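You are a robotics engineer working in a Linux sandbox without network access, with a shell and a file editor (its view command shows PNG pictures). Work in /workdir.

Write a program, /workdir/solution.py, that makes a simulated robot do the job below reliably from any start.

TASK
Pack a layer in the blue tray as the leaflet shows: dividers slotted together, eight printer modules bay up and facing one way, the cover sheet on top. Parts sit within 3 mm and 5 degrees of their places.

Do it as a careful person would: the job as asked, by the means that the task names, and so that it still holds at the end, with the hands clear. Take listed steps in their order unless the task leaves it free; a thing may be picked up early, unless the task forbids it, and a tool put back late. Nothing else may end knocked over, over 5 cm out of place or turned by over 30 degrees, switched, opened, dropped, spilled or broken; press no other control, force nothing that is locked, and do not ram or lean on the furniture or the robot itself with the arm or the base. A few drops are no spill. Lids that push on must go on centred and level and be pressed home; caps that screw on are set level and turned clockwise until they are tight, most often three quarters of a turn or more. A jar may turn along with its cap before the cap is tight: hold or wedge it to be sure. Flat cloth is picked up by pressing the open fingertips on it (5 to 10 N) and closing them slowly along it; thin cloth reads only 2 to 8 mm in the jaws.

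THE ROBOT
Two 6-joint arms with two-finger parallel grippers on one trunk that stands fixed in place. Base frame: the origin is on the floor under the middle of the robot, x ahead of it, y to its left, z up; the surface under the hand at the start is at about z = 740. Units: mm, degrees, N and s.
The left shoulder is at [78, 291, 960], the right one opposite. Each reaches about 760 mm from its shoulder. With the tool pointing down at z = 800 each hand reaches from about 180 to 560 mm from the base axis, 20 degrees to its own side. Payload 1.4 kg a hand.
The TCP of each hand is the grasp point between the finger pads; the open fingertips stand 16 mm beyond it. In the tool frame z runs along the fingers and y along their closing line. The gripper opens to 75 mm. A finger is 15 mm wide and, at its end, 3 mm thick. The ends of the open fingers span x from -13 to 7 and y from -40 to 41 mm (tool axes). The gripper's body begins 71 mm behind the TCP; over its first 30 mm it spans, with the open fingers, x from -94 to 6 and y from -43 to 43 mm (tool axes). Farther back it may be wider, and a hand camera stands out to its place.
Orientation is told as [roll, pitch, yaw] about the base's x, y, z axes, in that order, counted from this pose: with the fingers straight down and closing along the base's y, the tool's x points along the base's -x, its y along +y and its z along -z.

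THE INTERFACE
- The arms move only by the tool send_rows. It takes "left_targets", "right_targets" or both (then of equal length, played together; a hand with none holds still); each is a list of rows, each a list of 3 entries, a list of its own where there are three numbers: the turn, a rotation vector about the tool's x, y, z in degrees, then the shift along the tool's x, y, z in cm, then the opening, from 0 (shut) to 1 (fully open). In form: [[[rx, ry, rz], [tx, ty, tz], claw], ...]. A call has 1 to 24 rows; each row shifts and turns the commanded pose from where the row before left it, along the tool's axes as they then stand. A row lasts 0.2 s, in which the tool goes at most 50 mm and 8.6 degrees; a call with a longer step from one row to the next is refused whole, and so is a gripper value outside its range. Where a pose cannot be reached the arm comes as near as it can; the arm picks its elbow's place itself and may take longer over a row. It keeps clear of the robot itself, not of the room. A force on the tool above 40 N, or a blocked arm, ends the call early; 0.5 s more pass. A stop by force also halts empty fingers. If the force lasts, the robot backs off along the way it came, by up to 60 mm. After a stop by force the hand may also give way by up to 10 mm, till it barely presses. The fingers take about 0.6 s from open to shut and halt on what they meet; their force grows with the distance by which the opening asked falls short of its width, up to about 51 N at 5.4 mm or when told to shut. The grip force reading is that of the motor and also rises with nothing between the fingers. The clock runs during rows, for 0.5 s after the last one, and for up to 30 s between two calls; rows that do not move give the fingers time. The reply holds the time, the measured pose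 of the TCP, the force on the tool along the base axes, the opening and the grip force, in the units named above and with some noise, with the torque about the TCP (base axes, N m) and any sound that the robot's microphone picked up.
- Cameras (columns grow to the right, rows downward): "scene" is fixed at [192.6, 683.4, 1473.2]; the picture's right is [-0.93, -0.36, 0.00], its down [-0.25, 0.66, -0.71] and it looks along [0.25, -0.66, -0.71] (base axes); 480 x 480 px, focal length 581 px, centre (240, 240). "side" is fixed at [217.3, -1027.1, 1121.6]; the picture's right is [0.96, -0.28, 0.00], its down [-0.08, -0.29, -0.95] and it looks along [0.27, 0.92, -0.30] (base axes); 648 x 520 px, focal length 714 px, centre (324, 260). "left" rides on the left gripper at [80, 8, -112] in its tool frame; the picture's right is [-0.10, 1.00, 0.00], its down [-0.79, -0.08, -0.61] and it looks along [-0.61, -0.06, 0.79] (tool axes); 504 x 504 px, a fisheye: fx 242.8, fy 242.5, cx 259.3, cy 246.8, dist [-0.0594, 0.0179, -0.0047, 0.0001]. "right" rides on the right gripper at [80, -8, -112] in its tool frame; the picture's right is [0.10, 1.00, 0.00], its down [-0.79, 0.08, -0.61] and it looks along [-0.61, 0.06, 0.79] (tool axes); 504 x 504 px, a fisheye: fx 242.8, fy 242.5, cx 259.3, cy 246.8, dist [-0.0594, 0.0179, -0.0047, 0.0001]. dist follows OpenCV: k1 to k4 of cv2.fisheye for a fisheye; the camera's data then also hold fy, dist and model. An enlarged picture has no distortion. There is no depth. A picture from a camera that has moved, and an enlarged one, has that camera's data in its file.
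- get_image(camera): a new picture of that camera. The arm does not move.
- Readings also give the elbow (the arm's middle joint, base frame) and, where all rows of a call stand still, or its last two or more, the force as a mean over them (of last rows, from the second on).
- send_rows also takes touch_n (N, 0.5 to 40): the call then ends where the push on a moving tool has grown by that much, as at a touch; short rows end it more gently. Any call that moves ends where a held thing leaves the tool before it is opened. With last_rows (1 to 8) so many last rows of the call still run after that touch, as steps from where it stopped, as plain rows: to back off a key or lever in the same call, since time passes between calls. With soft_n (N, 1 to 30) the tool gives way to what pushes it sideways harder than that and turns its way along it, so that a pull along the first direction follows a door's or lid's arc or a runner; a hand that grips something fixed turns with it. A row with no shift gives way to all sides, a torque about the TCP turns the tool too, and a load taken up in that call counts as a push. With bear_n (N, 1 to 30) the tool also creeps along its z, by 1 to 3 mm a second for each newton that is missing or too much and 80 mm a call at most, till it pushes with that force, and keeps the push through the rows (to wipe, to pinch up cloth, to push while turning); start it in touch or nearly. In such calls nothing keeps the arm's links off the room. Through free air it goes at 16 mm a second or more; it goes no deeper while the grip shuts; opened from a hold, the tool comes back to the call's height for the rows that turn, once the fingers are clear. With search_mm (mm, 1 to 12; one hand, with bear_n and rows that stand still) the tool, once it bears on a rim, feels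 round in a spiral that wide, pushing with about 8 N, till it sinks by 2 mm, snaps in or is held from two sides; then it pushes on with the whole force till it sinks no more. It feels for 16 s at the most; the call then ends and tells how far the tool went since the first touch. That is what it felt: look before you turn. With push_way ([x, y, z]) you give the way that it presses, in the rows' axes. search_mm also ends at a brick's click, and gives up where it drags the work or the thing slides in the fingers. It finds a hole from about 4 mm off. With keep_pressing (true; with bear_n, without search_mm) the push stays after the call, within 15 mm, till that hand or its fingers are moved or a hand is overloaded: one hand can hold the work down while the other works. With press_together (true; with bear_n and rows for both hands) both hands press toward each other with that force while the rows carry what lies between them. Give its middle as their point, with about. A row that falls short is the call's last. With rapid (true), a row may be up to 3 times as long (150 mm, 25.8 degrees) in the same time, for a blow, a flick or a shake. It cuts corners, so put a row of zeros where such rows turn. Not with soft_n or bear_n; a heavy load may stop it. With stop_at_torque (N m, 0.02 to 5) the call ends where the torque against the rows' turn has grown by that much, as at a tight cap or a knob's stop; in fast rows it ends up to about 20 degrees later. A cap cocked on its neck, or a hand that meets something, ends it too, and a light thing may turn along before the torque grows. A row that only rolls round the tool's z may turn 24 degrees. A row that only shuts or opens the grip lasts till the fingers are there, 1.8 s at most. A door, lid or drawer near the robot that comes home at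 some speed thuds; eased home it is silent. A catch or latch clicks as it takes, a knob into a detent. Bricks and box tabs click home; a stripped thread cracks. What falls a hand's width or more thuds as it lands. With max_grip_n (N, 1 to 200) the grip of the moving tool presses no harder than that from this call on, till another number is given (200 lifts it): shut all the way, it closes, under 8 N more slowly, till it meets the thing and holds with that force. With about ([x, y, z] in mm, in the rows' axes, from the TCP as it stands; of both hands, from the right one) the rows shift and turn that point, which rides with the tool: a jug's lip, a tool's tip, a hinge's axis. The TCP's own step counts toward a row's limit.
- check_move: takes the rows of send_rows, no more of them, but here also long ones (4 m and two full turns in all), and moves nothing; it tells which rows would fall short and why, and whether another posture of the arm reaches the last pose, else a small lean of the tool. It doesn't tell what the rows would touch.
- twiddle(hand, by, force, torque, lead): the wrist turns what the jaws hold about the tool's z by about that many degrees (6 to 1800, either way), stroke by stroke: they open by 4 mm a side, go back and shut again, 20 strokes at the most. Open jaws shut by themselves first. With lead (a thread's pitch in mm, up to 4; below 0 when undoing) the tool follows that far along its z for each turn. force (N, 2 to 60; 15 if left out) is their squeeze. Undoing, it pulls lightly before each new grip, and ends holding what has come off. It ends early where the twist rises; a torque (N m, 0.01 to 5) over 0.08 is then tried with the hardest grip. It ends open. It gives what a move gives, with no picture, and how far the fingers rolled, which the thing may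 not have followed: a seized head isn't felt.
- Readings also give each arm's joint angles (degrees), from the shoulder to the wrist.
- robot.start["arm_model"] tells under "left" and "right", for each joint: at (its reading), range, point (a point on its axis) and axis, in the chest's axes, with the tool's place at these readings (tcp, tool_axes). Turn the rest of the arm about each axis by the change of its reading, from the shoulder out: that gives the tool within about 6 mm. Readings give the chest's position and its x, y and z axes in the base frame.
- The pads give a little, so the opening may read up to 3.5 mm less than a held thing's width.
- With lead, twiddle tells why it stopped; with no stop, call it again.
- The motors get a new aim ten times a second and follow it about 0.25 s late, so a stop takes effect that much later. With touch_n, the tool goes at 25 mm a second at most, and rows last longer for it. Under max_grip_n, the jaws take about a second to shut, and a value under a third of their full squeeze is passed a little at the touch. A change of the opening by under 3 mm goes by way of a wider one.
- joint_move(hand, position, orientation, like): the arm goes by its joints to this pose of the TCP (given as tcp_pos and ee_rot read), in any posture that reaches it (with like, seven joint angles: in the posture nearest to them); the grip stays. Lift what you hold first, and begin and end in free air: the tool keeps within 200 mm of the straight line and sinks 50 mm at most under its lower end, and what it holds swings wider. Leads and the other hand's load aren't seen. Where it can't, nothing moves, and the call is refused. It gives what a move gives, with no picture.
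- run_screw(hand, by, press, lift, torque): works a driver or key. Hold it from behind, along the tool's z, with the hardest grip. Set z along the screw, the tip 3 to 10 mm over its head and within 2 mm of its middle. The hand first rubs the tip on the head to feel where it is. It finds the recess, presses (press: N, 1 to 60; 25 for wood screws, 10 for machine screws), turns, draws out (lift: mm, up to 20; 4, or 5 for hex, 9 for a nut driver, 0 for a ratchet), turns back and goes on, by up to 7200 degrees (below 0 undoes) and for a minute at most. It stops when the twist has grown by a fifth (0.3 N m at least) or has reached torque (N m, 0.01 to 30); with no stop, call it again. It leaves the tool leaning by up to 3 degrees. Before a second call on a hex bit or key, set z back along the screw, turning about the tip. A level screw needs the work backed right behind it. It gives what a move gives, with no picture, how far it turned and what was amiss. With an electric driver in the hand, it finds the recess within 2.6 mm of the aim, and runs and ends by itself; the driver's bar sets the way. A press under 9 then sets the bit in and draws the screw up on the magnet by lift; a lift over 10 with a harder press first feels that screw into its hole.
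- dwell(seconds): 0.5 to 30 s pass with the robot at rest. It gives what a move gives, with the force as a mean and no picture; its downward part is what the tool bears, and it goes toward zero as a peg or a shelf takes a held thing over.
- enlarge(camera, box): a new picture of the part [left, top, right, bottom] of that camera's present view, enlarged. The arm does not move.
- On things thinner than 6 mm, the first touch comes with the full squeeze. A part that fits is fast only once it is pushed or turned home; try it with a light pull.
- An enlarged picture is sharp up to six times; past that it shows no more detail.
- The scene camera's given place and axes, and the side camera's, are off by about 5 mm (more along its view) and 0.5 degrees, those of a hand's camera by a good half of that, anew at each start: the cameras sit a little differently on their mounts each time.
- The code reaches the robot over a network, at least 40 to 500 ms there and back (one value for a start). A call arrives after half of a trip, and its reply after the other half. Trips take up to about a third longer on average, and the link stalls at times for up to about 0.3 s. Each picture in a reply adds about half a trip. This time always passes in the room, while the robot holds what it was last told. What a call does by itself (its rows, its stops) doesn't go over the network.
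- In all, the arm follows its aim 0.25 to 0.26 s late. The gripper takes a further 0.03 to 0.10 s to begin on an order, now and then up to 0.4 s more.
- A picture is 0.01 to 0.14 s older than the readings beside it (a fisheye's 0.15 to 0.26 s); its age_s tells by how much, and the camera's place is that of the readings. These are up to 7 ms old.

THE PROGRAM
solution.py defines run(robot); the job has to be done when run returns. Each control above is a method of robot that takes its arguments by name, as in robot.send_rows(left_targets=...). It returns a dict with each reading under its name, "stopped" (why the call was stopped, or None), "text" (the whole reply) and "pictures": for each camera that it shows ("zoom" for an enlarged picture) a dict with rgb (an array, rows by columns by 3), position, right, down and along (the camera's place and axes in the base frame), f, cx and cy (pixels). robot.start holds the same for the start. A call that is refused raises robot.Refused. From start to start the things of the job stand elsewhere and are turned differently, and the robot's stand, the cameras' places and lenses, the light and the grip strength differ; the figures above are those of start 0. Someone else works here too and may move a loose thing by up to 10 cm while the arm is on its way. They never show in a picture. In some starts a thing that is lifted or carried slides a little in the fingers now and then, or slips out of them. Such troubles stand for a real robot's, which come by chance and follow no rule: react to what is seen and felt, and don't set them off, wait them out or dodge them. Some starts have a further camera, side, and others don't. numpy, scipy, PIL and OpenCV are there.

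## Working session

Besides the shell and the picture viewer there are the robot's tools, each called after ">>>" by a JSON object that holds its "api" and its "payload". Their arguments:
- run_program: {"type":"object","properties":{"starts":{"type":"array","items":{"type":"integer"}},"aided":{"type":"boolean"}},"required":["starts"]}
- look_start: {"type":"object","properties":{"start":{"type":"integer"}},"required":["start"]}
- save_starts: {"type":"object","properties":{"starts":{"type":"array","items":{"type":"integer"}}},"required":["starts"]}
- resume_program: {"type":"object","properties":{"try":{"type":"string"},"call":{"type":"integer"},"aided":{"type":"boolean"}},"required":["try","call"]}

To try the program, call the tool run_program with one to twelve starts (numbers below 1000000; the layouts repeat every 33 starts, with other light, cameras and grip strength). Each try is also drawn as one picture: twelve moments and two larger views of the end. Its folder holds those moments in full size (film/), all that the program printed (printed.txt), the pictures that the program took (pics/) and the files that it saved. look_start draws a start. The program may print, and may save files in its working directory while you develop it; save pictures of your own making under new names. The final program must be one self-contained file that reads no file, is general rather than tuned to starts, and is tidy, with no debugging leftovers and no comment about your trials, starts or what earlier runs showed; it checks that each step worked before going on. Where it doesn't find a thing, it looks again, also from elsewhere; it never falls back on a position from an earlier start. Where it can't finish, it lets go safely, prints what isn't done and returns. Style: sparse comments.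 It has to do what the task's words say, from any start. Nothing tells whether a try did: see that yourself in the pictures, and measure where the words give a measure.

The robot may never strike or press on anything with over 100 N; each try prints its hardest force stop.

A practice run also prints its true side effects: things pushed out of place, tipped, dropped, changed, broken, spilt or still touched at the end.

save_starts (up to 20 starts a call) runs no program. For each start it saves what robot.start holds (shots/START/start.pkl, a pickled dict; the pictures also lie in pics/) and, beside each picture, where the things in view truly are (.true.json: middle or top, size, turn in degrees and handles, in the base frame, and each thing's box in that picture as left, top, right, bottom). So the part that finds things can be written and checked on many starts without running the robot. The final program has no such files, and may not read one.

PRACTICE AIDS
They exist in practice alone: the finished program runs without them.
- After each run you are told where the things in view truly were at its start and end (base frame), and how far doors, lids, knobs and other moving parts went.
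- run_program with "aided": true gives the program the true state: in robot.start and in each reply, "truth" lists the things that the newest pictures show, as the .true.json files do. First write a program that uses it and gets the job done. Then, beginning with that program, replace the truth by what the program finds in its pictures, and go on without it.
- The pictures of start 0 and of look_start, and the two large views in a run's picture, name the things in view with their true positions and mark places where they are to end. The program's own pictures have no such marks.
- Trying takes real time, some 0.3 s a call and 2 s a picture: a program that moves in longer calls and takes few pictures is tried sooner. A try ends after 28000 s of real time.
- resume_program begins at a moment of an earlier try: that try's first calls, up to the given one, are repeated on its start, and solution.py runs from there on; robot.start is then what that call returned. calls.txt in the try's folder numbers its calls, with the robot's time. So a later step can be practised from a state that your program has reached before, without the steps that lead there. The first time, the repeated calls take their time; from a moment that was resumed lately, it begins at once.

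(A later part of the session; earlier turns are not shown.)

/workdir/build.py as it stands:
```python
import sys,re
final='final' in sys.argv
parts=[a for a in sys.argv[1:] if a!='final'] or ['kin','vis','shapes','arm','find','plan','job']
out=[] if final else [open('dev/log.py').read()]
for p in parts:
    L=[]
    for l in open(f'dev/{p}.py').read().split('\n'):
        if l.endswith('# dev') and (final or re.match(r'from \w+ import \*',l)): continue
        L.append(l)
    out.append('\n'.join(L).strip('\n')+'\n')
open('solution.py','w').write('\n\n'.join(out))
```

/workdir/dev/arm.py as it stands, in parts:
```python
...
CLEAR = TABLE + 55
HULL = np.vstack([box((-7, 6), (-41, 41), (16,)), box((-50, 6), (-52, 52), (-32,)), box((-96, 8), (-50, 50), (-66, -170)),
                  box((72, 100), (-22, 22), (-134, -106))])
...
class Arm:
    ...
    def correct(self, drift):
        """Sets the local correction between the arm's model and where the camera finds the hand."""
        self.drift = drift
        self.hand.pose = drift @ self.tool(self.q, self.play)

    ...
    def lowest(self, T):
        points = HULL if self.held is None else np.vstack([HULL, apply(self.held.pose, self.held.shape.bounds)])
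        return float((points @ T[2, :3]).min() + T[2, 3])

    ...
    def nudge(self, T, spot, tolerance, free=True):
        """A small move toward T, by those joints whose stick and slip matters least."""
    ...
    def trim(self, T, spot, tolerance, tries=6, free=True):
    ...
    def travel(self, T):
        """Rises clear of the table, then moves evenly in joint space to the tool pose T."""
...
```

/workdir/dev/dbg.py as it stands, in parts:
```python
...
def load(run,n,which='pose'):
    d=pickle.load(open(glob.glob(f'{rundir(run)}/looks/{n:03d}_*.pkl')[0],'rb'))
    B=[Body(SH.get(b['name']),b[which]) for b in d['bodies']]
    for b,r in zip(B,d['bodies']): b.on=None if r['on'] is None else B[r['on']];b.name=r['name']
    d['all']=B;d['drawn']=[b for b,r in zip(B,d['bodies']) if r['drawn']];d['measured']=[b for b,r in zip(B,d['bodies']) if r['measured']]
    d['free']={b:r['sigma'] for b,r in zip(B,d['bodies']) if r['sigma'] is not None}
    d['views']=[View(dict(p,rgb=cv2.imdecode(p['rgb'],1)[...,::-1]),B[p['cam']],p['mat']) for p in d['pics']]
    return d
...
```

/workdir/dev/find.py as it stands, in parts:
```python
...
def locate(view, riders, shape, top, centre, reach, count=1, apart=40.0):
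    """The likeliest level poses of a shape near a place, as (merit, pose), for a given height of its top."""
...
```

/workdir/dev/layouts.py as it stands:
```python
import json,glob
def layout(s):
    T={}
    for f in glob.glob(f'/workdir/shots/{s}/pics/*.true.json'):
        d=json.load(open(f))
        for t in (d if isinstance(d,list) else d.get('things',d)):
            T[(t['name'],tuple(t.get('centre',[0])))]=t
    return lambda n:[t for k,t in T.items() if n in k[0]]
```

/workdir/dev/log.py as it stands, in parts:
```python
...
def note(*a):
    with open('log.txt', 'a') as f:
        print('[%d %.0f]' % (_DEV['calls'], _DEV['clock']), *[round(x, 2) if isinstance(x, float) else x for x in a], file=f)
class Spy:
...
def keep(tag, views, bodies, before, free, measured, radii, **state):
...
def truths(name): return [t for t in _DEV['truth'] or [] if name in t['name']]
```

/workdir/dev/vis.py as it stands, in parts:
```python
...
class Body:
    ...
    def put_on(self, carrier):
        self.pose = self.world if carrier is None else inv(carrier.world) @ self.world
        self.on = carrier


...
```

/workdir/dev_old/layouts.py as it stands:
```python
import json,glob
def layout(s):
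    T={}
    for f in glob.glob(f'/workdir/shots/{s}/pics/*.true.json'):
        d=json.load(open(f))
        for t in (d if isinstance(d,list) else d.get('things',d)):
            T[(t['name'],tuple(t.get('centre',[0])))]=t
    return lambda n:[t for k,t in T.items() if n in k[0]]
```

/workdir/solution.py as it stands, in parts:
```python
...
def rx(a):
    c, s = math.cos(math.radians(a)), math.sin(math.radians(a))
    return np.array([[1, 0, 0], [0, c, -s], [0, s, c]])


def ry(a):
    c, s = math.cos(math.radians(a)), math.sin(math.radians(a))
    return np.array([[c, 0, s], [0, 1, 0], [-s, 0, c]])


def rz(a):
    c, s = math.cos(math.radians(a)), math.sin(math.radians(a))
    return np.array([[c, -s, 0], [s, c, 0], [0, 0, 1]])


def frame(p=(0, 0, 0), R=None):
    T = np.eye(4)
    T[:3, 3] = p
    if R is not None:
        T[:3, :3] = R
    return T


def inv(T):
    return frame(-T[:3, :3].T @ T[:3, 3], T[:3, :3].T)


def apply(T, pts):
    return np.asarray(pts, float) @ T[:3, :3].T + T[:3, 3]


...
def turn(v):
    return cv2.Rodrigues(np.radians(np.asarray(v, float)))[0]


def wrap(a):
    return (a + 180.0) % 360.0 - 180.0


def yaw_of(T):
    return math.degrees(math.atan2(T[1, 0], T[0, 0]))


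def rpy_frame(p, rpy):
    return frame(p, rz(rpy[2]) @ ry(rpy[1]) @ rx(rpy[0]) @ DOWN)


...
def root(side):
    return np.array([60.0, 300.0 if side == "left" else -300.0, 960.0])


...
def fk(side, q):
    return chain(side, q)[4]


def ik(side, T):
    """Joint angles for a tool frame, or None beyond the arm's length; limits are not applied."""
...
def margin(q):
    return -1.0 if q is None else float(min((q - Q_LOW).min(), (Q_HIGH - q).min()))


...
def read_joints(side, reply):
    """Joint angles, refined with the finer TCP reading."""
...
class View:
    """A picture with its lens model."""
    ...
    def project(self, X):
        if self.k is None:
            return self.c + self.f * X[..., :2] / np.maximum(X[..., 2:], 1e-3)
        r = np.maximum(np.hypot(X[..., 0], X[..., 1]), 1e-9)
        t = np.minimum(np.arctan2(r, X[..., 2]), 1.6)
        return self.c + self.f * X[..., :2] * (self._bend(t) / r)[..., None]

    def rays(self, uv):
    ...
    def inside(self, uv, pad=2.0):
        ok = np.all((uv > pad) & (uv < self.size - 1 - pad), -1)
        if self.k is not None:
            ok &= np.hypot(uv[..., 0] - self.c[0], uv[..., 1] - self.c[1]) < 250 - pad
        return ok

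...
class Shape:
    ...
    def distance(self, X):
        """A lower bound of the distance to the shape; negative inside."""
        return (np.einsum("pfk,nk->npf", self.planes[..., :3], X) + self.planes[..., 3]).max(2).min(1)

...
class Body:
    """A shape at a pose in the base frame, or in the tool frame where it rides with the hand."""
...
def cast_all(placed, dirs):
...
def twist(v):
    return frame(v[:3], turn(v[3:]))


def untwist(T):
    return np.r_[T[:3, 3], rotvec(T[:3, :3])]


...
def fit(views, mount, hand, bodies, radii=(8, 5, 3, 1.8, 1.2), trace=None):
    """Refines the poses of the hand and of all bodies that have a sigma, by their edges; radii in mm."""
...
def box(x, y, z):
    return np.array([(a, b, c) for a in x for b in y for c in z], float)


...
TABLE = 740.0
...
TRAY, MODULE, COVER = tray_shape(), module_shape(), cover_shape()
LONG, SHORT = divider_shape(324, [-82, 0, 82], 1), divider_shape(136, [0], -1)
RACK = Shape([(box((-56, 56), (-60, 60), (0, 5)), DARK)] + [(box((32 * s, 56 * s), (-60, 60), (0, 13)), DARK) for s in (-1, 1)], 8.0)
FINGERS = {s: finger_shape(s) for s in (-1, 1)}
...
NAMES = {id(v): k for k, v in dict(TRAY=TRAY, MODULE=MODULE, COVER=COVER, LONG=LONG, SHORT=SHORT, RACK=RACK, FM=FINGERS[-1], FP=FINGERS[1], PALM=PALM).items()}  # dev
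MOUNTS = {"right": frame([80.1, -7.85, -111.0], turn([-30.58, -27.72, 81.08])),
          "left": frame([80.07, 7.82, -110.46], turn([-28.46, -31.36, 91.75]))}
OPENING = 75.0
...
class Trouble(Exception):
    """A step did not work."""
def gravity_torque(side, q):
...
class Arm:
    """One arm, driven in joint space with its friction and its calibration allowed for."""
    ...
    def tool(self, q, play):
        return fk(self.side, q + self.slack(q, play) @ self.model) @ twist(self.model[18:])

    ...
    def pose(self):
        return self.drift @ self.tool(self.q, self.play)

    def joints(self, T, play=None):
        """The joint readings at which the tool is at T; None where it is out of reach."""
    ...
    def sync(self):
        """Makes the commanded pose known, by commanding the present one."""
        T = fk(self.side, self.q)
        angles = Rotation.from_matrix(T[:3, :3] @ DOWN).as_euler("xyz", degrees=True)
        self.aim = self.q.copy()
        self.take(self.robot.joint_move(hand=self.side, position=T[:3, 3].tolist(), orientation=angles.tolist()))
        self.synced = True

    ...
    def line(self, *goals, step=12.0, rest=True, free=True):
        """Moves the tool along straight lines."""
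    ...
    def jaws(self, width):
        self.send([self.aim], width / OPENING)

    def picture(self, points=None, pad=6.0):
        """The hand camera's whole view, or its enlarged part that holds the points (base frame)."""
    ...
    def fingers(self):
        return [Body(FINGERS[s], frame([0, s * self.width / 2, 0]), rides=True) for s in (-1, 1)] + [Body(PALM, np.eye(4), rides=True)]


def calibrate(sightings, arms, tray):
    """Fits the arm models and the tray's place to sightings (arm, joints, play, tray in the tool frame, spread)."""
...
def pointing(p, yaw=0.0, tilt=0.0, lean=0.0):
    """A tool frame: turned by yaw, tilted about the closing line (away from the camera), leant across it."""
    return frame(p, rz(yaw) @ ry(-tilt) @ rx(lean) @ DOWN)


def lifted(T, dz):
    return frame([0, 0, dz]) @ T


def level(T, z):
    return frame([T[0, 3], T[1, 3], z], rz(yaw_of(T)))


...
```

```bash
cd /workdir; cat > dev/eyes.py <<'E'
from find import *  # dev

HAND_SIGMA = (1.5, 1.5, 2.0, 0.4, 0.4, 0.3)
WATCHER_SIGMA = (6, 6, 6, 1.5, 1.5, 1.5)
WIDE, NEAR, FINE = (20, 14, 9, 5, 3, 1.8, 1.2), (8, 5, 3, 1.8, 1.2), (3, 1.8, 1.2, 1.2)


def flat(shift, yaw):
    """The sigma of a thing that may only slide on the table."""
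    return shift, shift, 0, 0, 0, yaw


class Scene:
    """The arms, and what is known of the things on the table."""

    def __init__(self, robot):
        self.robot = robot
        self.left, self.right = self.arms = Arm(robot, "left"), Arm(robot, "right")
        self.things = []
        self.tray = None

    def other(self, arm):
        return self.left if arm is self.right else self.right

    def study(self, views, free, radii=NEAR, tag=""):
        """Fits the free bodies (body: sigma) to the views; these may be hands, whose local correction then follows."""
        parts = [b for arm in self.arms for b in [arm.hand] + arm.fingers]
        measured = [b for b in free if b not in parts]
        bodies = self.things + parts + [b for b in measured if b not in self.things]
        before = {b: b.pose.copy() for b in free}  # dev
        fit(views, bodies, measured, {b: np.array(sigma, float) for b, sigma in free.items()}, radii)
        for arm in self.arms:
            arm.correct(arm.pose @ inv(arm.tool(arm.q, arm.play)))
        n = keep(tag, views, bodies, before, {b: np.array(s, float) for b, s in free.items()}, measured, radii, q=[a.q for a in self.arms], width=[a.width for a in self.arms])  # dev
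        note(f"look {n} {tag}", *[f"\n      {NAMES[id(b.shape)]} {b.shares}/{b.seen} moved {untwist(inv(before[b]) @ b.pose)} sd {b.spread}" for b in free])  # dev

    def search(self, arm, view, shape, top, centre, reach, count=1):
        riders = [arm.hand] + arm.fingers + ([arm.held] if arm.held else [])
        return locate(view, riders, shape, top, centre, reach, count)

    def park(self, arm):
        sign = 1 if arm is self.left else -1
        T = pointing([270, 430 * sign, 970], 20 * sign)
        if np.linalg.norm(arm.pose[:3, 3] - T[:3, 3]) > 30:
            arm.travel(T)

    def vantage(self, arm, target, distance, elevation, azimuth=None, apart=0.0):
        """Brings the camera to look at a point, as nearly from the given side as the arm allows."""
        if azimuth is None:
            away = root(arm.side) - target
            azimuth = math.degrees(math.atan2(away[1], away[0]))
        options = itertools.product((0, -30, 40, 80, 130, 200), (0, -10, 10, -20, 20, -30), (0, -15, 15, -30, 30, -50, 50))
        for dd, de, da in sorted(options, key=lambda o: (o[0] / 4) ** 2 + o[1] ** 2 + (o[2] / 2) ** 2):
            eye = target + rz(azimuth + da) @ ry(-elevation - de) @ [distance + dd, 0, 0]
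            T = pointing(eye, azimuth + da + 180, 78 - elevation - de) @ frame(-arm.camera.pose[:3, 3])
            room = np.linalg.norm(apply(T, HULL)[:, None] - apply(self.other(arm).pose, HULL), axis=2).min()
            if eye[0] > 170 and arm.lowest(T) > CLEAR and room > apart and margin(ik(arm.side, T)) > 7:
                return arm.travel(T)
        raise Trouble(f"the {arm.side} arm finds no place to look from")

    def sight_fingers(self, arm):
        """Finds where the camera sits relative to the fingers."""
        arm.picture()
        view = arm.picture(apply(arm.pose, box((-6, 6), (-44, 44), (-15, 16))))
        fit([view], arm.fingers, arm.fingers, {arm.camera: np.array([3, 3, 3, 0.3, 0.3, 0.3])}, (6, 4, 2.5, 1.5, 0.8, 0.6))
        note("fingers", arm.side, untwist(inv(MOUNTS[arm.side]) @ arm.camera.pose), [f.shares for f in arm.fingers])  # dev

    def viewpoints(self, arm, count):
        """Widely different tool poses from which the arm sees the tray."""
        rng, options = np.random.default_rng(1), []
        x, y = self.tray.pose[:2, 3]
        corners = apply(self.tray.pose, box((-165, 0, 165), (-71, 71), (22,)))
        for _ in range(4000):
            place = [rng.uniform(250, x), y + rng.uniform(-200, 420), rng.uniform(850, 950)]
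            T = pointing(place, rng.uniform(-130, 130), rng.uniform(-5, 35), rng.uniform(-25, 25))
            q = ik(arm.side, T)
            if margin(q) > 10 and abs(q[0]) < 62:
                X = apply(inv(T @ arm.camera.pose), corners)
                uv = arm.lens.project(X)
                clear = arm.lens.inside(uv, 25) & (uv[:, 1] < 240) & (np.linalg.norm(X, axis=1) < 530)
                if clear.sum() >= 5:
                    options.append(q)
        chosen, scale = [arm.q], np.array([1.5, 1, 1, 1, 1, 0.35])
        while options and len(chosen) <= count:
            gaps = [min(np.linalg.norm((q - c) * scale) for c in chosen) for q in options]
            chosen.append(options.pop(int(np.argmax(gaps))))
        tour = [chosen.pop(0)]
        while chosen:
            tour.append(chosen.pop(int(np.argmin([np.abs(q - tour[-1]).max() for q in chosen]))))
        return [fk(arm.side, q) for q in tour[1:]]

    def sight_tray(self, arm, centre, reach):
        """The empty tray as the arm sees it from where it stands; None if unseen."""
        view = arm.picture()
        merit, T = self.search(arm, view, TRAY, TABLE + 22, centre, reach)[0]
        tray = Body(TRAY, T @ frame(R=rz(180 * (T[0, 1] < 0))))
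        self.study([view], {tray: (20, 20, 15, 4, 4, 5)}, WIDE, "tray")
        return tray if merit > 0.5 and tray.score > 0.5 and tray.seen > 100 else None

    def calibrate_arms(self):
        """Finds the tray, and fits both arms' models to its looks from many postures."""
        sightings = []
        for arm in self.arms:
            arm.sync()
        for arm, first in ((self.right, pointing([370, -190, 960], 0, 25)), (self.left, pointing([380, 120, 960], -40, 20))):
            self.park(self.other(arm))
            arm.travel(first)
            self.sight_fingers(arm)
            for shift in ((0, 0), (60, 70), (0, -90), (-40, 90)):
                if self.tray is None:
                    arm.travel(frame([*shift, 0]) @ first)
                    self.tray = self.sight_tray(arm, (500, -180), 270)
            if self.tray is None:
                raise Trouble("the tray was not found")
            self.tray.pose = level(self.tray.pose, TABLE)
            for T in self.viewpoints(arm, 7):
                arm.travel(T)
                tray = self.sight_tray(arm, self.tray.pose[:2, 3], 130)
                if tray:
                    sightings.append((arm, arm.q, arm.play, inv(arm.pose) @ tray.pose, tray.cov))
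                    misses = calibrate(sightings, self.arms, self.tray)
                    arm.correct(np.eye(4))
            note("calibrated", arm.side, misses, "\n", arm.model, self.tray.pose[:3, 3], yaw_of(self.tray.pose))  # dev
        self.things.append(self.tray)
        self.park(self.left)
E
cat > dev/strips.py <<'E'
from eyes import *  # dev

RACK_TOP, RIM, SEAT = TABLE + 27, 22.0, 13.0
STRIP_IN_HAND = (3, 0.4, 2, 1, 1.5, 0.3)


def pinch(tip, yaw=0.0, tilt=0.0, lean=0.0):
    """The tool frame that puts the fingertips at a point."""
    return pointing(tip, yaw, tilt, lean) @ frame([0, 0, -16])


def comfort(arm, T, rise):
    """How far the joints stay from their limits at T and above it; below zero out of reach."""
    postures = [arm.joints(lifted(T, dz)) for dz in (0, rise)]
    if any(q is None for q in postures):
        return -1.0
    return min(map(margin, postures))


class Dividers(Scene):
    """Slots the dividers into the tray."""

    def find_dividers(self):
        arm = self.right
        near = self.tray.pose[:3, 3] - [170, 0, 0]
        for azimuth in (180, 150, 210):
            self.vantage(arm, near, 300, 80, azimuth)
            view = arm.picture()
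            merit, T = self.search(arm, view, LONG, RACK_TOP, near + [45, 0, 0], 130)[0]
            T = T @ frame(R=rz(180 * (T[0, 1] < 0)))
            rack = Body(RACK, T @ frame([0, -45, TABLE - T[2, 3]]))
            strips = [Body(SHORT if i else LONG, frame([0, 45 - 30 * i, 16]), rack) for i in range(4)]
            self.things += [rack] + strips
            self.study([view], {rack: flat(10, 3), **{s: flat(1, 0.3) for s in strips}}, (12,) + NEAR, "rack")
            note("merit", merit, versus(strips[0], "long"))  # dev
            if min(s.shares[1] for s in strips) > 0.5:
                for s in strips:
                    s.put_on(None)
                return strips
            del self.things[-5:]
        raise Trouble("the dividers were not found")

    def plan_divider(self, strip, seat):
        arm, options = self.right, []
        spots = (0, -41, 41, -62, 62) if strip.shape is LONG else (-20,)
        for x, tilt, flip, turned in itertools.product(spots, range(-20, 45, 5), (0, 180), (0, 180)):
            grip = frame(R=rz(flip)) @ pinch([x, 0, 1], 0, tilt)
            place = seat @ frame(R=rz(turned))
            room = min(comfort(arm, strip.world @ grip, 60), comfort(arm, self.tray.pose @ place @ grip, 45))
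            if room > 3:
                options.append((min(room, 25) - 0.25 * abs(tilt - 5) - 0.08 * abs(x + 20), x, tilt, flip, turned))
        if not options:
            raise Trouble("a divider is out of reach")
        _, x, tilt, flip, turned = max(options)
        note("divider plan", max(options))  # dev
        strip.pose = strip.pose @ frame(R=rz(flip))
        return pinch([x, 0, 1], 0, tilt), seat @ frame(R=rz((turned + flip) % 360))

    def pick_divider(self, strip, grip):
        arm, tip = self.right, frame([0, 0, 16])
        arm.jaws(OPENING)
        arm.travel(lifted(strip.world @ grip, 60))
        self.study([arm.picture()], {strip: flat(5, 1.5), arm.hand: HAND_SIGMA}, NEAR, "strip")
        arm.jaws(22)
        arm.line(lifted(strip.world @ grip, 18))
        self.study([arm.picture()], {strip: flat(2, 0.7), arm.hand: HAND_SIGMA}, FINE, "strip")
        arm.line(strip.world @ grip, step=6)
        arm.trim(strip.world @ grip, tip, (1.5, 0.8, 1.2, 1, 1, 0.5))
        arm.jaws(0)
        note("gripped", arm.width, untwist(inv(strip.world @ grip) @ arm.pose))  # dev
        if not 1.0 < arm.width < 6:
            raise Trouble("a divider was missed")
        x, _, z, _, pitch, _ = untwist(inv(strip.world @ grip) @ arm.pose)
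        strip.pose, strip.on, arm.held = inv(grip @ twist([x, 0, z, 0, pitch, 0])), arm.hand, strip
        arm.line(lifted(arm.pose, 16), step=6, free=False)

    def watch_divider(self, strip, both=False, radii=FINE, tag=""):
        arm = self.right
        views, free = [arm.picture()], {self.tray: flat(3, 1), arm.hand: HAND_SIGMA, strip: (0.1, 0.3, 0.1, 0.3, 0.1, 0.2)}
        if both:
            views.append(self.left.picture(np.vstack([self.tray.corners, strip.corners])))
            free.update({self.left.hand: WATCHER_SIGMA, strip: STRIP_IN_HAND})
        self.study(views, free, radii, tag)

    def steer(self, strip, place, spot, tolerance):
        """Looks and trims till the held divider is at a place in the tray's frame."""
        arm = self.right
        for attempt in range(5):
            goal = self.tray.pose @ place @ inv(strip.pose)
            miss = arm.miss(goal, strip.pose @ spot, tolerance)
            note("   steer", miss)  # dev
            if attempt and np.abs(miss).max() < 1.3:
                return
            arm.trim(goal, strip.pose @ spot, tolerance)
            self.watch_divider(strip, tag="steer")

    def shift(self, strip, place, spot, tolerance):
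        self.right.nudge(self.tray.pose @ place @ inv(strip.pose), strip.pose @ spot, tolerance, free=False)

    def enter_long(self, strip, seat):
        """Rocks the near end in between its ribs, slides it to the wall, and rocks the far end in."""
        near, far = frame([-162, 0, -11]), frame([162, 0, -11])
        above = RIM + 11 - SEAT + 2.5
        self.steer(strip, seat @ frame([1.5, 0, above]), near, (0.9, 0.45, 1.0, 2, 0.5, 0.3))
        self.shift(strip, seat @ frame([2.0, 0, above], ry(-2.6)), near, (1.0, 0.3, 1.5, 3, 1.5, 0.5))
        self.watch_divider(strip, True, tag="rocked")  # dev
        note("rocked", untwist(inv(self.tray.pose @ seat) @ strip.world))  # dev
        tilted = seat @ frame([-0.3, 0, above - 7.3], ry(-2.6))
        self.shift(strip, tilted, near, (0.7, 0.5, 0.7, 2, 0.4, 0.3))
        self.watch_divider(strip, True, NEAR, "tilted")
        note("tilted", untwist(inv(self.tray.pose @ seat) @ strip.world))  # dev
        self.steer(strip, tilted, far, (0.6, 0.5, 1.2, 2, 0.5, 0.3))
        self.shift(strip, seat @ frame([-0.8, 0, above - 7.3]), far, (0.6, 0.3, 1.5, 3, 1.5, 0.5))
        self.watch_divider(strip, True, tag="level")  # dev
        note("level", untwist(inv(self.tray.pose @ seat) @ strip.world))  # dev

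    def enter_short(self, strip, seat):
        foot = frame([0, 0, -11])
        self.steer(strip, seat @ frame([0, 0, 24]), foot, (0.7, 0.4, 1.0, 2, 0.8, 0.3))
        self.shift(strip, seat @ frame([0, 0, 17]), foot, (0.8, 0.3, 1.5, 2, 1.5, 0.3))
        self.watch_divider(strip, True, tag="level")  # dev
        note("level", untwist(inv(self.tray.pose @ seat) @ strip.world))  # dev

    def seat_divider(self, strip, seat):
        arm = self.right
        for attempt in range(3):
            arm.travel(self.tray.pose @ seat @ frame([0, 0, 34]) @ inv(strip.pose))
            if attempt == 0:
                self.vantage(self.left, (self.tray.pose @ seat)[:3, 3], 360, 33, 135, apart=110)
            self.study([arm.picture()], {self.tray: flat(6, 2), arm.hand: HAND_SIGMA, strip: (0.1, 0.3, 0.1, 0.3, 0.1, 0.2)}, NEAR, "over")
            self.study([self.left.picture()], {self.tray: flat(0, 0), self.left.hand: WATCHER_SIGMA}, (12,) + NEAR, "watcher")
            self.watch_divider(strip, True, NEAR, "over")
            (self.enter_long if strip.shape is LONG else self.enter_short)(strip, seat)
            arm.line(self.tray.pose @ seat @ frame([0, 0, -1.5]) @ inv(strip.pose), step=4, free=False)
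            self.watch_divider(strip, True, NEAR, "down")
            off = untwist(inv(self.tray.pose @ seat) @ strip.world)
            note("down", off, arm.reply["right_force"])  # dev
            print(NAMES[id(strip.shape)], attempt, off)  # dev
            ends = apply(inv(self.tray.pose @ seat) @ strip.world, strip.shape.bounds) - strip.shape.bounds
            if np.abs(ends).max() < 2.5:
                break
            arm.line(lifted(arm.pose, 26), step=6, free=False)
        arm.jaws(16)
        strip.put_on(self.tray)
        arm.held = None
        arm.line(lifted(arm.pose, 30), step=8, free=False)
        self.watch_divider(strip, True, NEAR, "left")
        note("left", untwist(inv(seat) @ strip.pose), in_tray("divider"))  # dev
        strip.pose = seat

    def place_dividers(self):
        strips = self.find_dividers()
        seats = [frame([0, 0, SEAT])] + [frame([x, 0, SEAT], rz(90)) for x in (0, -82, 82)]
        for strip, seat in zip(strips, seats):
            grip, seat = self.plan_divider(strip, seat)
            self.pick_divider(strip, grip)
            self.seat_divider(strip, seat)
            self.park(self.left)
E
cat >> dev/log.py <<'E'
def _T(t): return frame(t['centre'], rz(t['yaw']))
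def versus(b, name):
    ts = truths(name)
    if not ts: return ''
    W = b.world; t = min(ts, key=lambda t: np.linalg.norm(W[:3, 3] - t['centre']))
    return 'vs truth %s yaw %.1f tilt %s' % (W[:3, 3] - t['centre'], (yaw_of(W) - t['yaw'] + 90) % 180 - 90, t['tilt'])
def in_tray(name):
    tr = truths('layer tray')
    if not tr: return ''
    T = frame(np.subtract(tr[0]['centre'], [0, 0, 11]), rz(tr[0]['yaw'] % 180 - 180))
    return ' '.join('%s/%d/%d' % (apply(inv(T), t['centre']).round(0), wrap(t['yaw'] - yaw_of(T)), t['tilt']) for t in truths(name) if np.all(np.abs(apply(inv(T), t['centre'])[:2]) < (175, 80)))
E
cat > dev/x2.py <<'E'
from strips import *  # dev
def run(robot):
    robot=Spy(robot);S=Dividers(robot)
    S.calibrate_arms()
    note(versus(S.tray,'layer tray'))
    try: S.place_dividers()
    except Trouble as e: print('TROUBLE',e)
    print(in_tray('divider'))
E
python build.py kin vis shapes arm find eyes strips x2; python -c "import solution"; python -m pyflakes solution.py 2>/dev/null | head
```

```text
(no output)
```

```bash
cd /workdir; sed -i 's/seat @ frame(\[1.5, 0, above\])/seat @ frame([1.1, 0, above])/; s/seat @ frame(\[2.0, 0, above\], ry(-2.6))/seat @ frame([0.4, 0, above], ry(-2.6))/; s/frame(\[-0.3, 0, above - 7.3\]/frame([-0.8, 0, above - 7.3]/' dev/strips.py; python build.py kin vis shapes arm find eyes strips x2
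cat > dev/mock.py <<'E'
"""Kinematic stand-in for the robot with ray-cast pictures; catches coding errors only."""
import sys,pickle,os;sys.path.insert(0,'/workdir/dev');sys.path.insert(0,'/workdir')
import numpy as np,cv2,importlib
import solution as S
from layouts import layout
COL=np.array([[61,120,133],[110,140,200],[45,45,48],[200,165,120],[230,230,230],[70,70,70]],np.float32)
class Refused(Exception):pass
class Mock:
    Refused=Refused
    def __init__(s,n):
        s.start=pickle.load(open(f'/workdir/shots/{n}/start.pkl','rb'));L=layout(n);s.B=[]
        s.q={k:S.read_joints(k,s.start) for k in('left','right')};s.w={'left':75.,'right':75.};s.t=0;s.held={}
        s.T={k:S.fk(k,q) for k,q in s.q.items()}
        for name,sh,dz in(('layer tray',S.TRAY,-11),('long div',S.LONG,0),('short div',S.SHORT,0),('printer module',S.MODULE,0),('cover sheet',S.COVER,.5)):
            for t in L(name): s.B.append([sh,S.frame(np.add(t['centre'],[0,0,dz]),S.rz(t['yaw'])@S.rx(-t['tilt']))])
    def true(s,k):
        q=s.q[k];return S.fk(k,q+np.hstack([np.eye(6),np.diag(S.gravity_torque(k,q)),np.zeros((6,12))])@S.MODEL_MEAN)
    def reply(s):
        r=dict(stopped=None,text='',clock=s.t,pictures={})
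        for k,q in s.q.items():
            T=S.fk(k,q);g=-1. if k=='left' else 1.
            r[k+'_tcp_pos']=T[:3,3];r[k+'_ee_rot']=S.Rotation.from_matrix(T[:3,:3]@S.DOWN).as_euler('xyz',degrees=True)
            r[k+'_joint angles']=[g*q[0],q[1],0,q[2],q[3],90-g*q[4],-g*q[5]];r[k+'_width']=s.w[k];r[k+'_force']=[0,0,0];r[k+'_grasp_force']=0
        return r
    def joint_move(s,hand,position,orientation):
        s.T[hand]=S.rpy_frame(position,orientation);return s.reply()
    def send_rows(s,**a):
        for k in('left','right'):
            for r,t,c in a.get(k+'_targets',[]):
                s.T[k]=s.T[k]@S.frame(np.array(t)*10,S.turn(r));aim=S.ik(k,s.T[k]);s.t+=.2
                if aim is None: print('mock: aim out of reach');continue
                s.q[k]=np.clip(s.q[k],aim-S.FRICTION,aim+S.FRICTION);H=s.true(k)
                if k in s.held:
                    b,G,w=s.held[k];b[1]=H@G
                    if c*75>w: del s.held[k]
                if k not in s.held:
                    w0,s.w[k]=s.w[k],c*75
                    if c*75<w0:
                        ys=np.arange(-w0/2,w0/2,.25);P=S.apply(H,[(x,y,z) for y in ys for x in(-4,4) for z in(8,15)])
                        for b in s.B:
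                            i=(b[0].distance(S.apply(S.inv(b[1]),P))<0).reshape(-1,4).any(1)
                            if i.any() and np.ptp(ys[i])+.25>c*75:
                                s.w[k]=np.ptp(ys[i])+.25;s.held[k]=(b,S.frame([0,-(ys[i].max()+ys[i].min())/2,0])@S.inv(H)@b[1],s.w[k]);break
        s.t+=.6;return s.reply()
    def render(s,k,pic):
        v=S.View(dict(pic,rgb=np.zeros((504,504,3))),None);g=np.stack(np.meshgrid(np.arange(504),np.arange(504)),-1).reshape(-1,2)
        C=S.inv(s.true(k)@S.MOUNTS[k]);P=[(sh,C@T) for sh,T in s.B]+[(S.FINGERS[i],C@s.true(j)@S.frame([0,i*s.w[j]/2,0])) for i in(-1,1) for j in s.q]
        m=S.cast_all(P,v.rays(g))[1];pic['rgb']=cv2.GaussianBlur(COL[m].reshape(504,504,3),(0,0),.8).astype(np.uint8);return pic
    def get_image(s,camera):
        r=s.reply();r['pictures'][camera]=s.render(camera,dict(s.start['pictures'][camera]));return r
    def enlarge(s,camera,box):
        p=s.start['pictures'][camera];v=S.View(p,None);d=v.rays(np.array([[box[0],(box[1]+box[3])/2],[box[2],(box[1]+box[3])/2]]));x=d[:,:2]/d[:,2:]
        f=504/(x[1,0]-x[0,0]);r=s.reply();r['pictures']['zoom']=s.render(camera,dict(f=f,cx=-x[0,0]*f,cy=252-x[:,1].mean()*f));return r
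if __name__=='__main__':
    d='/workdir/runs/mock_start'+sys.argv[1];os.system(f'rm -rf {d};mkdir -p {d}');os.chdir(d);m=Mock(int(sys.argv[1]));S.run(m);print('time',m.t)
E
time python dev/mock.py 0
```

```text
LONG 0 [ 1.62  0.55 -1.61 -0.07 -0.15  0.18]
SHORT 0 [ 0.13 -0.42 -1.48 -0.15 -0.    0.01]
SHORT 0 [-0.08  0.13 -1.49  0.07  0.05  0.02]
SHORT 0 [-0.15  0.23 -1.42  0.02 -0.02  0.04]

time 217.59999999999695
real	2m4.307s
user	1m45.973s
sys	0m51.105s
```

>>> {"api": "run_program", "payload": {"starts": [0,1,2,5,8,12], "aided": true}}

```text
start 0: the program ran to its end; ended at 722 s after 514 calls; force stops 0; side effects: none; picture: runs/011_start0/film.png
truly, at the start (base frame, mm): blue layer tray middle [477.0, -142.0, 751.0], turned 96.0 degrees; long divider middle [355.0, -94.0, 756.0], turned -85.0 degrees; short divider middle [325.0, -96.0, 756.0], turned -85.0 degrees; short divider middle [296.0, -99.0, 756.0], turned -85.0 degrees; short divider middle [266.0, -101.0, 756.0], turned -85.0 degrees; finished printer module middle [241.0, 207.0, 760.0], turned 35.0 degrees; finished printer module middle [273.0, 86.0, 760.0], turned 97.0 degrees; finished printer module middle [348.0, 255.0, 759.0], turned 116.0 degrees; finished printer module middle [451.0, 100.0, 759.0], turned -11.0 degrees; finished printer module middle [455.0, 236.0, 759.0], turned -94.0 degrees; finished printer module middle [488.0, 339.0, 756.0], turned 4.0 degrees; finished printer module middle [607.0, 341.0, 756.0], turned 75.0 degrees; finished printer module middle [733.0, 141.0, 756.0], turned 114.0 degrees; cover sheet middle [374.0, -471.0, 776.0], turned 7.0 degrees; divider rack middle [310.0, -97.0, 746.0], turned -85.0 degrees; feed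 card middle [410.0, 185.0, 741.0], turned -90.0 degrees
truly, at the end (base frame, mm): blue layer tray middle [480.0, -148.0, 751.0], turned 96.0 degrees; long divider middle [486.0, -151.0, 755.0], turned -81.0 degrees; short divider middle [481.0, -148.0, 767.0], turned -174.0 degrees; short divider middle [471.0, -66.0, 762.0], turned -174.0 degrees; short divider middle [488.0, -229.0, 770.0], turned -173.0 degrees; finished printer module middle [241.0, 207.0, 760.0], turned 35.0 degrees; finished printer module middle [273.0, 86.0, 760.0], turned 97.0 degrees; finished printer module middle [348.0, 255.0, 759.0], turned 116.0 degrees; finished printer module middle [451.0, 100.0, 759.0], turned -11.0 degrees; finished printer module middle [455.0, 236.0, 759.0], turned -94.0 degrees; finished printer module middle [488.0, 339.0, 756.0], turned 4.0 degrees; finished printer module middle [607.0, 341.0, 756.0], turned 75.0 degrees; finished printer module middle [733.0, 141.0, 756.0], turned 114.0 degrees; cover sheet middle [374.0, -471.0, 776.0], turned 7.0 degrees; divider rack middle [313.0, -98.0, 746.0], turned -86.0 degrees; network lead middle [305.0, 440.0, 743.0]
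LONG 0 [ 2.61 -3.12 11.16 -0.08 -3.13  0.24]
LONG 1 [ 1.35 -5.35 11.19 -0.61 -3.11  0.41]
LONG 2 [-4.76 -6.43 11.28 -1.39  3.31  0.09]
SHORT 0 [ 4.53  1.4  21.68 -0.13 -1.12  0.11]
SHORT 1 [ 1.49  0.43 19.59 -0.27 -0.55  0.19]
SHORT 2 [ 1.07 -0.06 15.36  0.24 -3.91 -0.11]
SHORT 0 [ 3.7   3.   18.46  0.24 -1.63  0.16]
SHORT 1 [ 2.85  2.13 17.4   0.1  -2.43  0.21]
SHORT 2 [-0.    0.53  9.42  0.1  -0.11 -0.02]
SHORT 0 [ 1.8   0.04 19.04  0.22 -1.25  0.12]
SHORT 1 [ 1.87  0.11 19.1  -0.26 -1.07 -0.02]
SHORT 2 [ 4.07  0.15 19.32  0.1  -1.    0.09]
[ 4.  6. 15.]/3/90 [ 0.  1. 27.]/-90/6 [-82.  -0.  22.]/-90/2 [81. -1. 30.]/-89/14

start 1: the program ran to its end; ended at 694 s after 501 calls; force stops 0; side effects: none; picture: runs/011_start1/film.png
truly, at the start (base frame, mm): blue layer tray middle [484.0, -74.0, 751.0], turned -97.0 degrees; long divider middle [353.0, -131.0, 756.0], turned -90.0 degrees; short divider middle [323.0, -132.0, 756.0], turned -90.0 degrees; short divider middle [293.0, -132.0, 756.0], turned -90.0 degrees; short divider middle [263.0, -132.0, 756.0], turned -90.0 degrees; finished printer module middle [322.0, 250.0, 758.0], turned -2.0 degrees; finished printer module middle [275.0, 97.0, 756.0], turned 30.0 degrees; finished printer module middle [306.0, 364.0, 758.0], turned 107.0 degrees; finished printer module middle [441.0, 228.0, 759.0], turned -88.0 degrees; finished printer module middle [413.0, 338.0, 759.0], turned -96.0 degrees; finished printer module middle [529.0, 229.0, 759.0], turned -90.0 degrees; finished printer module middle [633.0, 356.0, 760.0], turned -103.0 degrees; finished printer module middle [712.0, 169.0, 756.0], turned 173.0 degrees; cover sheet middle [394.0, -411.0, 776.0], turned -8.0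 degrees; power lead middle [304.0, 600.0, 743.0]; divider rack middle [308.0, -132.0, 746.0], turned -90.0 degrees
truly, at the end (base frame, mm): blue layer tray middle [486.0, -80.0, 751.0], turned -96.0 degrees; long divider middle [496.0, -84.0, 755.0], turned -95.0 degrees; short divider middle [492.0, -64.0, 757.0], turned 174.0 degrees; short divider middle [497.0, -8.0, 755.0], turned 173.0 degrees; short divider middle [264.0, -132.0, 756.0], turned -90.0 degrees; finished printer module middle [322.0, 250.0, 758.0], turned -2.0 degrees; finished printer module middle [275.0, 97.0, 756.0], turned 30.0 degrees; finished printer module middle [306.0, 364.0, 758.0], turned 107.0 degrees; finished printer module middle [441.0, 228.0, 759.0], turned -88.0 degrees; finished printer module middle [413.0, 338.0, 759.0], turned -96.0 degrees; finished printer module middle [529.0, 229.0, 759.0], turned -90.0 degrees; finished printer module middle [633.0, 356.0, 760.0], turned -103.0 degrees; finished printer module middle [712.0, 169.0, 756.0], turned 173.0 degrees; cover sheet middle [394.0, -411.0, 776.0], turned -8.0 degrees; feed card middle [484.0, 280.0, 741.0], turned -89.0 degrees; divider rack middle [309.0, -132.0, 746.0], turned -90.0 degrees
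LONG 0 [ 1.26  0.24  2.21 -0.    0.15 -0.09]
LONG 1 [ 2.55  2.12 11.25  0.32  3.23 -0.7 ]
LONG 2 [-0.12 -1.16 11.28  0.25  3.29  0.45]
SHORT 0 [ 0.29  0.61 18.26 -0.17 -1.71  0.21]
SHORT 1 [ 2.29  1.83 14.69  0.63 -4.35  0.01]
SHORT 2 [ 2.66  0.83 18.66  0.25 -1.3   0.07]
SHORT 0 [ 4.9   5.79 17.1   0.72 -2.82  0.28]
SHORT 1 [ 3.55  4.07 12.64  0.38 -6.77 -0.05]
SHORT 2 [ 3.09  3.58 18.25  0.54 -1.79  0.03]
TROUBLE a place is out of the right arm's reach
[ 3. 10. 15.]/1/90 [-17.   4.  17.]/-90/93 [-73.   3.  15.]/-91/90

start 2: the program ran to its end; ended at 377 s after 152 calls; force stops 0; side effects: ly long is still touched; picture: runs/011_start2/film.png
truly, at the start (base frame, mm): blue layer tray middle [406.0, -286.0, 751.0], turned -93.0 degrees; long divider middle [285.0, -263.0, 756.0], turned -84.0 degrees; short divider middle [255.0, -266.0, 756.0], turned -84.0 degrees; short divider middle [226.0, -269.0, 756.0], turned -84.0 degrees; short divider middle [196.0, -273.0, 756.0], turned -84.0 degrees; finished printer module middle [186.0, 76.0, 759.0], turned -80.0 degrees; finished printer module middle [195.0, -114.0, 756.0], turned -81.0 degrees; finished printer module middle [366.0, 187.0, 756.0], turned 5.0 degrees; finished printer module middle [325.0, -36.0, 759.0], turned 37.0 degrees; finished printer module middle [405.0, 86.0, 759.0], turned -94.0 degrees; finished printer module middle [544.0, 78.0, 758.0], turned 162.0 degrees; finished printer module middle [560.0, 214.0, 756.0], turned 113.0 degrees; finished printer module middle [479.0, -48.0, 759.0], turned 82.0 degrees; cover sheet middle [354.0, -567.0, 776.0], turned 4.0 degrees; feed card middle [360.0, 35.0, 741.0], turned -90.0 degrees; divider rack middle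 [240.0, -268.0, 746.0], turned -84.0 degrees
truly, at the end (base frame, mm): blue layer tray middle [442.0, -298.0, 751.0], turned -98.0 degrees; long divider middle [263.0, -258.0, 978.0], turned -90.0 degrees; short divider middle [294.0, -288.0, 756.0], turned -129.0 degrees; short divider middle [269.0, -272.0, 756.0], turned -129.0 degrees; short divider middle [246.0, -253.0, 756.0], turned -129.0 degrees; finished printer module middle [186.0, 76.0, 759.0], turned -80.0 degrees; finished printer module middle [195.0, -114.0, 756.0], turned -81.0 degrees; finished printer module middle [366.0, 187.0, 756.0], turned 5.0 degrees; finished printer module middle [325.0, -36.0, 759.0], turned 37.0 degrees; finished printer module middle [405.0, 86.0, 759.0], turned -94.0 degrees; finished printer module middle [544.0, 78.0, 758.0], turned 162.0 degrees; finished printer module middle [560.0, 214.0, 756.0], turned 113.0 degrees; finished printer module middle [479.0, -48.0, 759.0], turned 82.0 degrees; cover sheet middle [411.0, -609.0, 776.0], turned 59.0 degrees; divider rack middle [283.0, -279.0, 746.0], turned -129.0 degrees; feed card middle [360.0, 35.0, 741.0], turned -90.0 degrees
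TROUBLE a place is out of the right arm's reach

start 5: the program ran to its end; ended at 499 s after 404 calls; force stops 0; side effects: none; picture: runs/011_start5/film.png
truly, at the start (base frame, mm): blue layer tray middle [531.0, -193.0, 751.0], turned 92.0 degrees; long divider middle [402.0, -166.0, 756.0], turned -82.0 degrees; short divider middle [373.0, -170.0, 756.0], turned -82.0 degrees; short divider middle [343.0, -175.0, 756.0], turned -82.0 degrees; short divider middle [313.0, -179.0, 756.0], turned -82.0 degrees; finished printer module middle [351.0, 267.0, 759.0], turned -89.0 degrees; finished printer module middle [538.0, 52.0, 756.0], turned 105.0 degrees; finished printer module middle [429.0, 316.0, 760.0], turned 78.0 degrees; finished printer module middle [362.0, 165.0, 759.0], turned 24.0 degrees; finished printer module middle [527.0, 282.0, 759.0], turned -89.0 degrees; finished printer module middle [535.0, 180.0, 759.0], turned -86.0 degrees; finished printer module middle [632.0, 342.0, 758.0], turned -19.0 degrees; finished printer module middle [649.0, 189.0, 758.0], turned 14.0 degrees; cover sheet middle [447.0, -440.0, 776.0], turned -6.0 degrees; divider rack middle [358.0, -172.0, 746.0], turned -82.0 degrees; feed card middle [486.0, 227.0, 741.0], turned -85.0 degrees
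truly, at the end (base frame, mm): blue layer tray middle [531.0, -193.0, 751.0], turned 92.0 degrees; long divider middle [532.0, -194.0, 755.0], turned -88.0 degrees; short divider middle [534.0, -193.0, 766.0], turned -179.0 degrees; short divider middle [532.0, -112.0, 766.0], turned -178.0 degrees; short divider middle [538.0, -275.0, 766.0], turned -178.0 degrees; finished printer module middle [351.0, 267.0, 759.0], turned -89.0 degrees; finished printer module middle [538.0, 52.0, 756.0], turned 105.0 degrees; finished printer module middle [429.0, 316.0, 760.0], turned 78.0 degrees; finished printer module middle [362.0, 165.0, 759.0], turned 24.0 degrees; finished printer module middle [527.0, 282.0, 759.0], turned -89.0 degrees; finished printer module middle [535.0, 180.0, 759.0], turned -86.0 degrees; finished printer module middle [632.0, 342.0, 758.0], turned -19.0 degrees; finished printer module middle [649.0, 189.0, 758.0], turned 14.0 degrees; cover sheet middle [447.0, -440.0, 776.0], turned -6.0 degrees; sheet rest middle [447.0, -440.0, 757.0], turned -6.0 degrees; divider rack middle [357.0, -172.0, 746.0], turned -82.0 degrees
LONG 0 [-0.13  0.24  2.    1.57  0.02 -0.15]
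SHORT 0 [ 4.3   1.05 18.63 -0.   -1.26  0.2 ]
SHORT 1 [ 1.71 -0.29 15.82  0.25 -3.25 -0.09]
SHORT 2 [ 2.04  0.1  17.1   0.45 -2.33 -0.32]
SHORT 0 [ 5.15  1.97 13.65  0.08 -6.06  0.29]
SHORT 1 [ 5.08  1.82 17.49  0.51 -2.59  0.2 ]
SHORT 2 [ 2.6   1.29 13.77  0.22 -5.61  0.02]
SHORT 0 [-0.07 -1.15 18.43 -0.02 -1.57 -0.01]
SHORT 1 [ 2.04 -0.5  12.03  0.54 -5.52 -0.24]
SHORT 2 [ 6.49  0.37 18.25  0.12 -1.83 -0.21]
[ 1.  1. 15.]/0/0 [ 0.  3. 26.]/-91/6 [-81.   4.  26.]/-90/6 [82.  4. 26.]/-90/6

start 8: the program ran to its end; ended at 734 s after 524 calls; force stops 0; side effects: ly short2 is still touched; picture: runs/011_start8/film.png
truly, at the start (base frame, mm): blue layer tray middle [474.0, -207.0, 751.0], turned -88.0 degrees; long divider middle [356.0, -228.0, 756.0], turned -88.0 degrees; short divider middle [326.0, -229.0, 756.0], turned -88.0 degrees; short divider middle [296.0, -231.0, 756.0], turned -88.0 degrees; short divider middle [266.0, -232.0, 756.0], turned -88.0 degrees; finished printer module middle [556.0, 236.0, 756.0], turned -169.0 degrees; finished printer module middle [263.0, -98.0, 756.0], turned -168.0 degrees; finished printer module middle [357.0, 197.0, 758.0], turned 95.0 degrees; finished printer module middle [355.0, 30.0, 759.0], turned -88.0 degrees; finished printer module middle [661.0, 89.0, 756.0], turned 133.0 degrees; finished printer module middle [443.0, 32.0, 759.0], turned -90.0 degrees; finished printer module middle [529.0, 135.0, 759.0], turned -89.0 degrees; finished printer module middle [531.0, 33.0, 759.0], turned -93.0 degrees; cover sheet middle [353.0, -526.0, 776.0], turned -16.0 degrees; divider rack middle [311.0, -230.0, 746.0], turned -88.0 degrees; feed card middle [397.0, 82.0, 741.0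], turned -89.0 degrees
truly, at the end (base frame, mm): blue layer tray middle [467.0, -208.0, 751.0], turned -91.0 degrees; long divider middle [475.0, -208.0, 755.0], turned -87.0 degrees; short divider middle [472.0, -208.0, 764.0], turned 179.0 degrees; short divider middle [467.0, -127.0, 765.0], turned 180.0 degrees; short divider middle [267.0, -233.0, 756.0], turned -87.0 degrees; finished printer module middle [556.0, 236.0, 756.0], turned -169.0 degrees; finished printer module middle [263.0, -98.0, 756.0], turned -168.0 degrees; finished printer module middle [357.0, 197.0, 758.0], turned 95.0 degrees; finished printer module middle [355.0, 30.0, 759.0], turned -88.0 degrees; finished printer module middle [661.0, 89.0, 756.0], turned 133.0 degrees; finished printer module middle [443.0, 32.0, 759.0], turned -90.0 degrees; finished printer module middle [529.0, 135.0, 759.0], turned -89.0 degrees; finished printer module middle [531.0, 33.0, 759.0], turned -93.0 degrees; cover sheet middle [353.0, -526.0, 776.0], turned -16.0 degrees; divider rack middle [311.0, -230.0, 746.0], turned -87.0 degrees; power lead middle [304.0, 450.0, 743.0]
LONG 0 [-1.78 -1.08 10.83  0.03  3.22  0.4 ]
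LONG 1 [ 0.35 -6.    2.25 -0.65  0.09 -0.22]
LONG 2 [ 0.8  -1.5  10.86  0.98 -2.91 -0.65]
SHORT 0 [ 5.56  1.88 21.41  0.59 -1.13  0.33]
SHORT 1 [ 3.93  1.97 14.34  0.24 -5.07  0.16]
SHORT 2 [ 3.72  1.23 15.89  0.19 -3.55  0.08]
SHORT 0 [ 4.43  0.98 12.76 -0.01 -6.46 -0.05]
SHORT 1 [ 3.5   1.9  11.14  0.38 -7.58 -0.2 ]
SHORT 2 [-0.74  0.2  12.17  0.34  0.22 -0.06]
TROUBLE a divider was missed
[-0.  8. 15.]/4/0 [-0.  5. 24.]/-90/8 [-81.  -1.  25.]/-89/3

start 12: the program ran to its end; ended at 283 s after 254 calls; force stops 0; side effects: ly long is still touched; picture: runs/011_start12/film.png
truly, at the start (base frame, mm): blue layer tray middle [521.0, -237.0, 751.0], turned -99.0 degrees; long divider middle [393.0, -215.0, 756.0], turned -89.0 degrees; short divider middle [363.0, -215.0, 756.0], turned -89.0 degrees; short divider middle [333.0, -216.0, 756.0], turned -89.0 degrees; short divider middle [303.0, -217.0, 756.0], turned -89.0 degrees; finished printer module middle [318.0, -68.0, 756.0], turned -11.0 degrees; finished printer module middle [329.0, 34.0, 759.0], turned -93.0 degrees; finished printer module middle [386.0, 234.0, 756.0], turned 134.0 degrees; finished printer module middle [417.0, 34.0, 759.0], turned -89.0 degrees; finished printer module middle [505.0, 136.0, 759.0], turned -94.0 degrees; finished printer module middle [505.0, 34.0, 759.0], turned -91.0 degrees; finished printer module middle [706.0, 49.0, 756.0], turned 118.0 degrees; finished printer module middle [636.0, 252.0, 756.0], turned 102.0 degrees; cover sheet middle [385.0, -515.0, 776.0], turned 2.0 degrees; power lead middle [354.0, 450.0, 743.0]; divider rack middle [348.0, -216.0, 746.0], turned -89.0 degrees
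truly, at the end (base frame, mm): blue layer tray middle [521.0, -237.0, 751.0], turned -99.0 degrees; long divider middle [655.0, -201.0, 931.0], turned -93.0 degrees; short divider middle [362.0, -215.0, 756.0], turned -89.0 degrees; short divider middle [332.0, -216.0, 756.0], turned -89.0 degrees; short divider middle [302.0, -217.0, 756.0], turned -89.0 degrees; finished printer module middle [318.0, -68.0, 756.0], turned -11.0 degrees; finished printer module middle [329.0, 34.0, 759.0], turned -93.0 degrees; finished printer module middle [386.0, 234.0, 756.0], turned 134.0 degrees; finished printer module middle [417.0, 34.0, 759.0], turned -89.0 degrees; finished printer module middle [505.0, 136.0, 759.0], turned -94.0 degrees; finished printer module middle [505.0, 34.0, 759.0], turned -91.0 degrees; finished printer module middle [706.0, 49.0, 756.0], turned 118.0 degrees; finished printer module middle [636.0, 252.0, 756.0], turned 102.0 degrees; cover sheet middle [385.0, -515.0, 776.0], turned 2.0 degrees; layer leaflet middle [782.0, -257.0, 873.0], turned -101.0 degrees; divider rack middle [347.0, -216.0, 746.0], turned -88.0 degrees
LONG 0 [ 3.58 -9.29 12.24  0.1  -2.88 -0.45]
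LONG 1 [  55.02 -126.66  180.05  -25.61   -5.4     4.44]
TROUBLE a place is out of the right arm's reach
```

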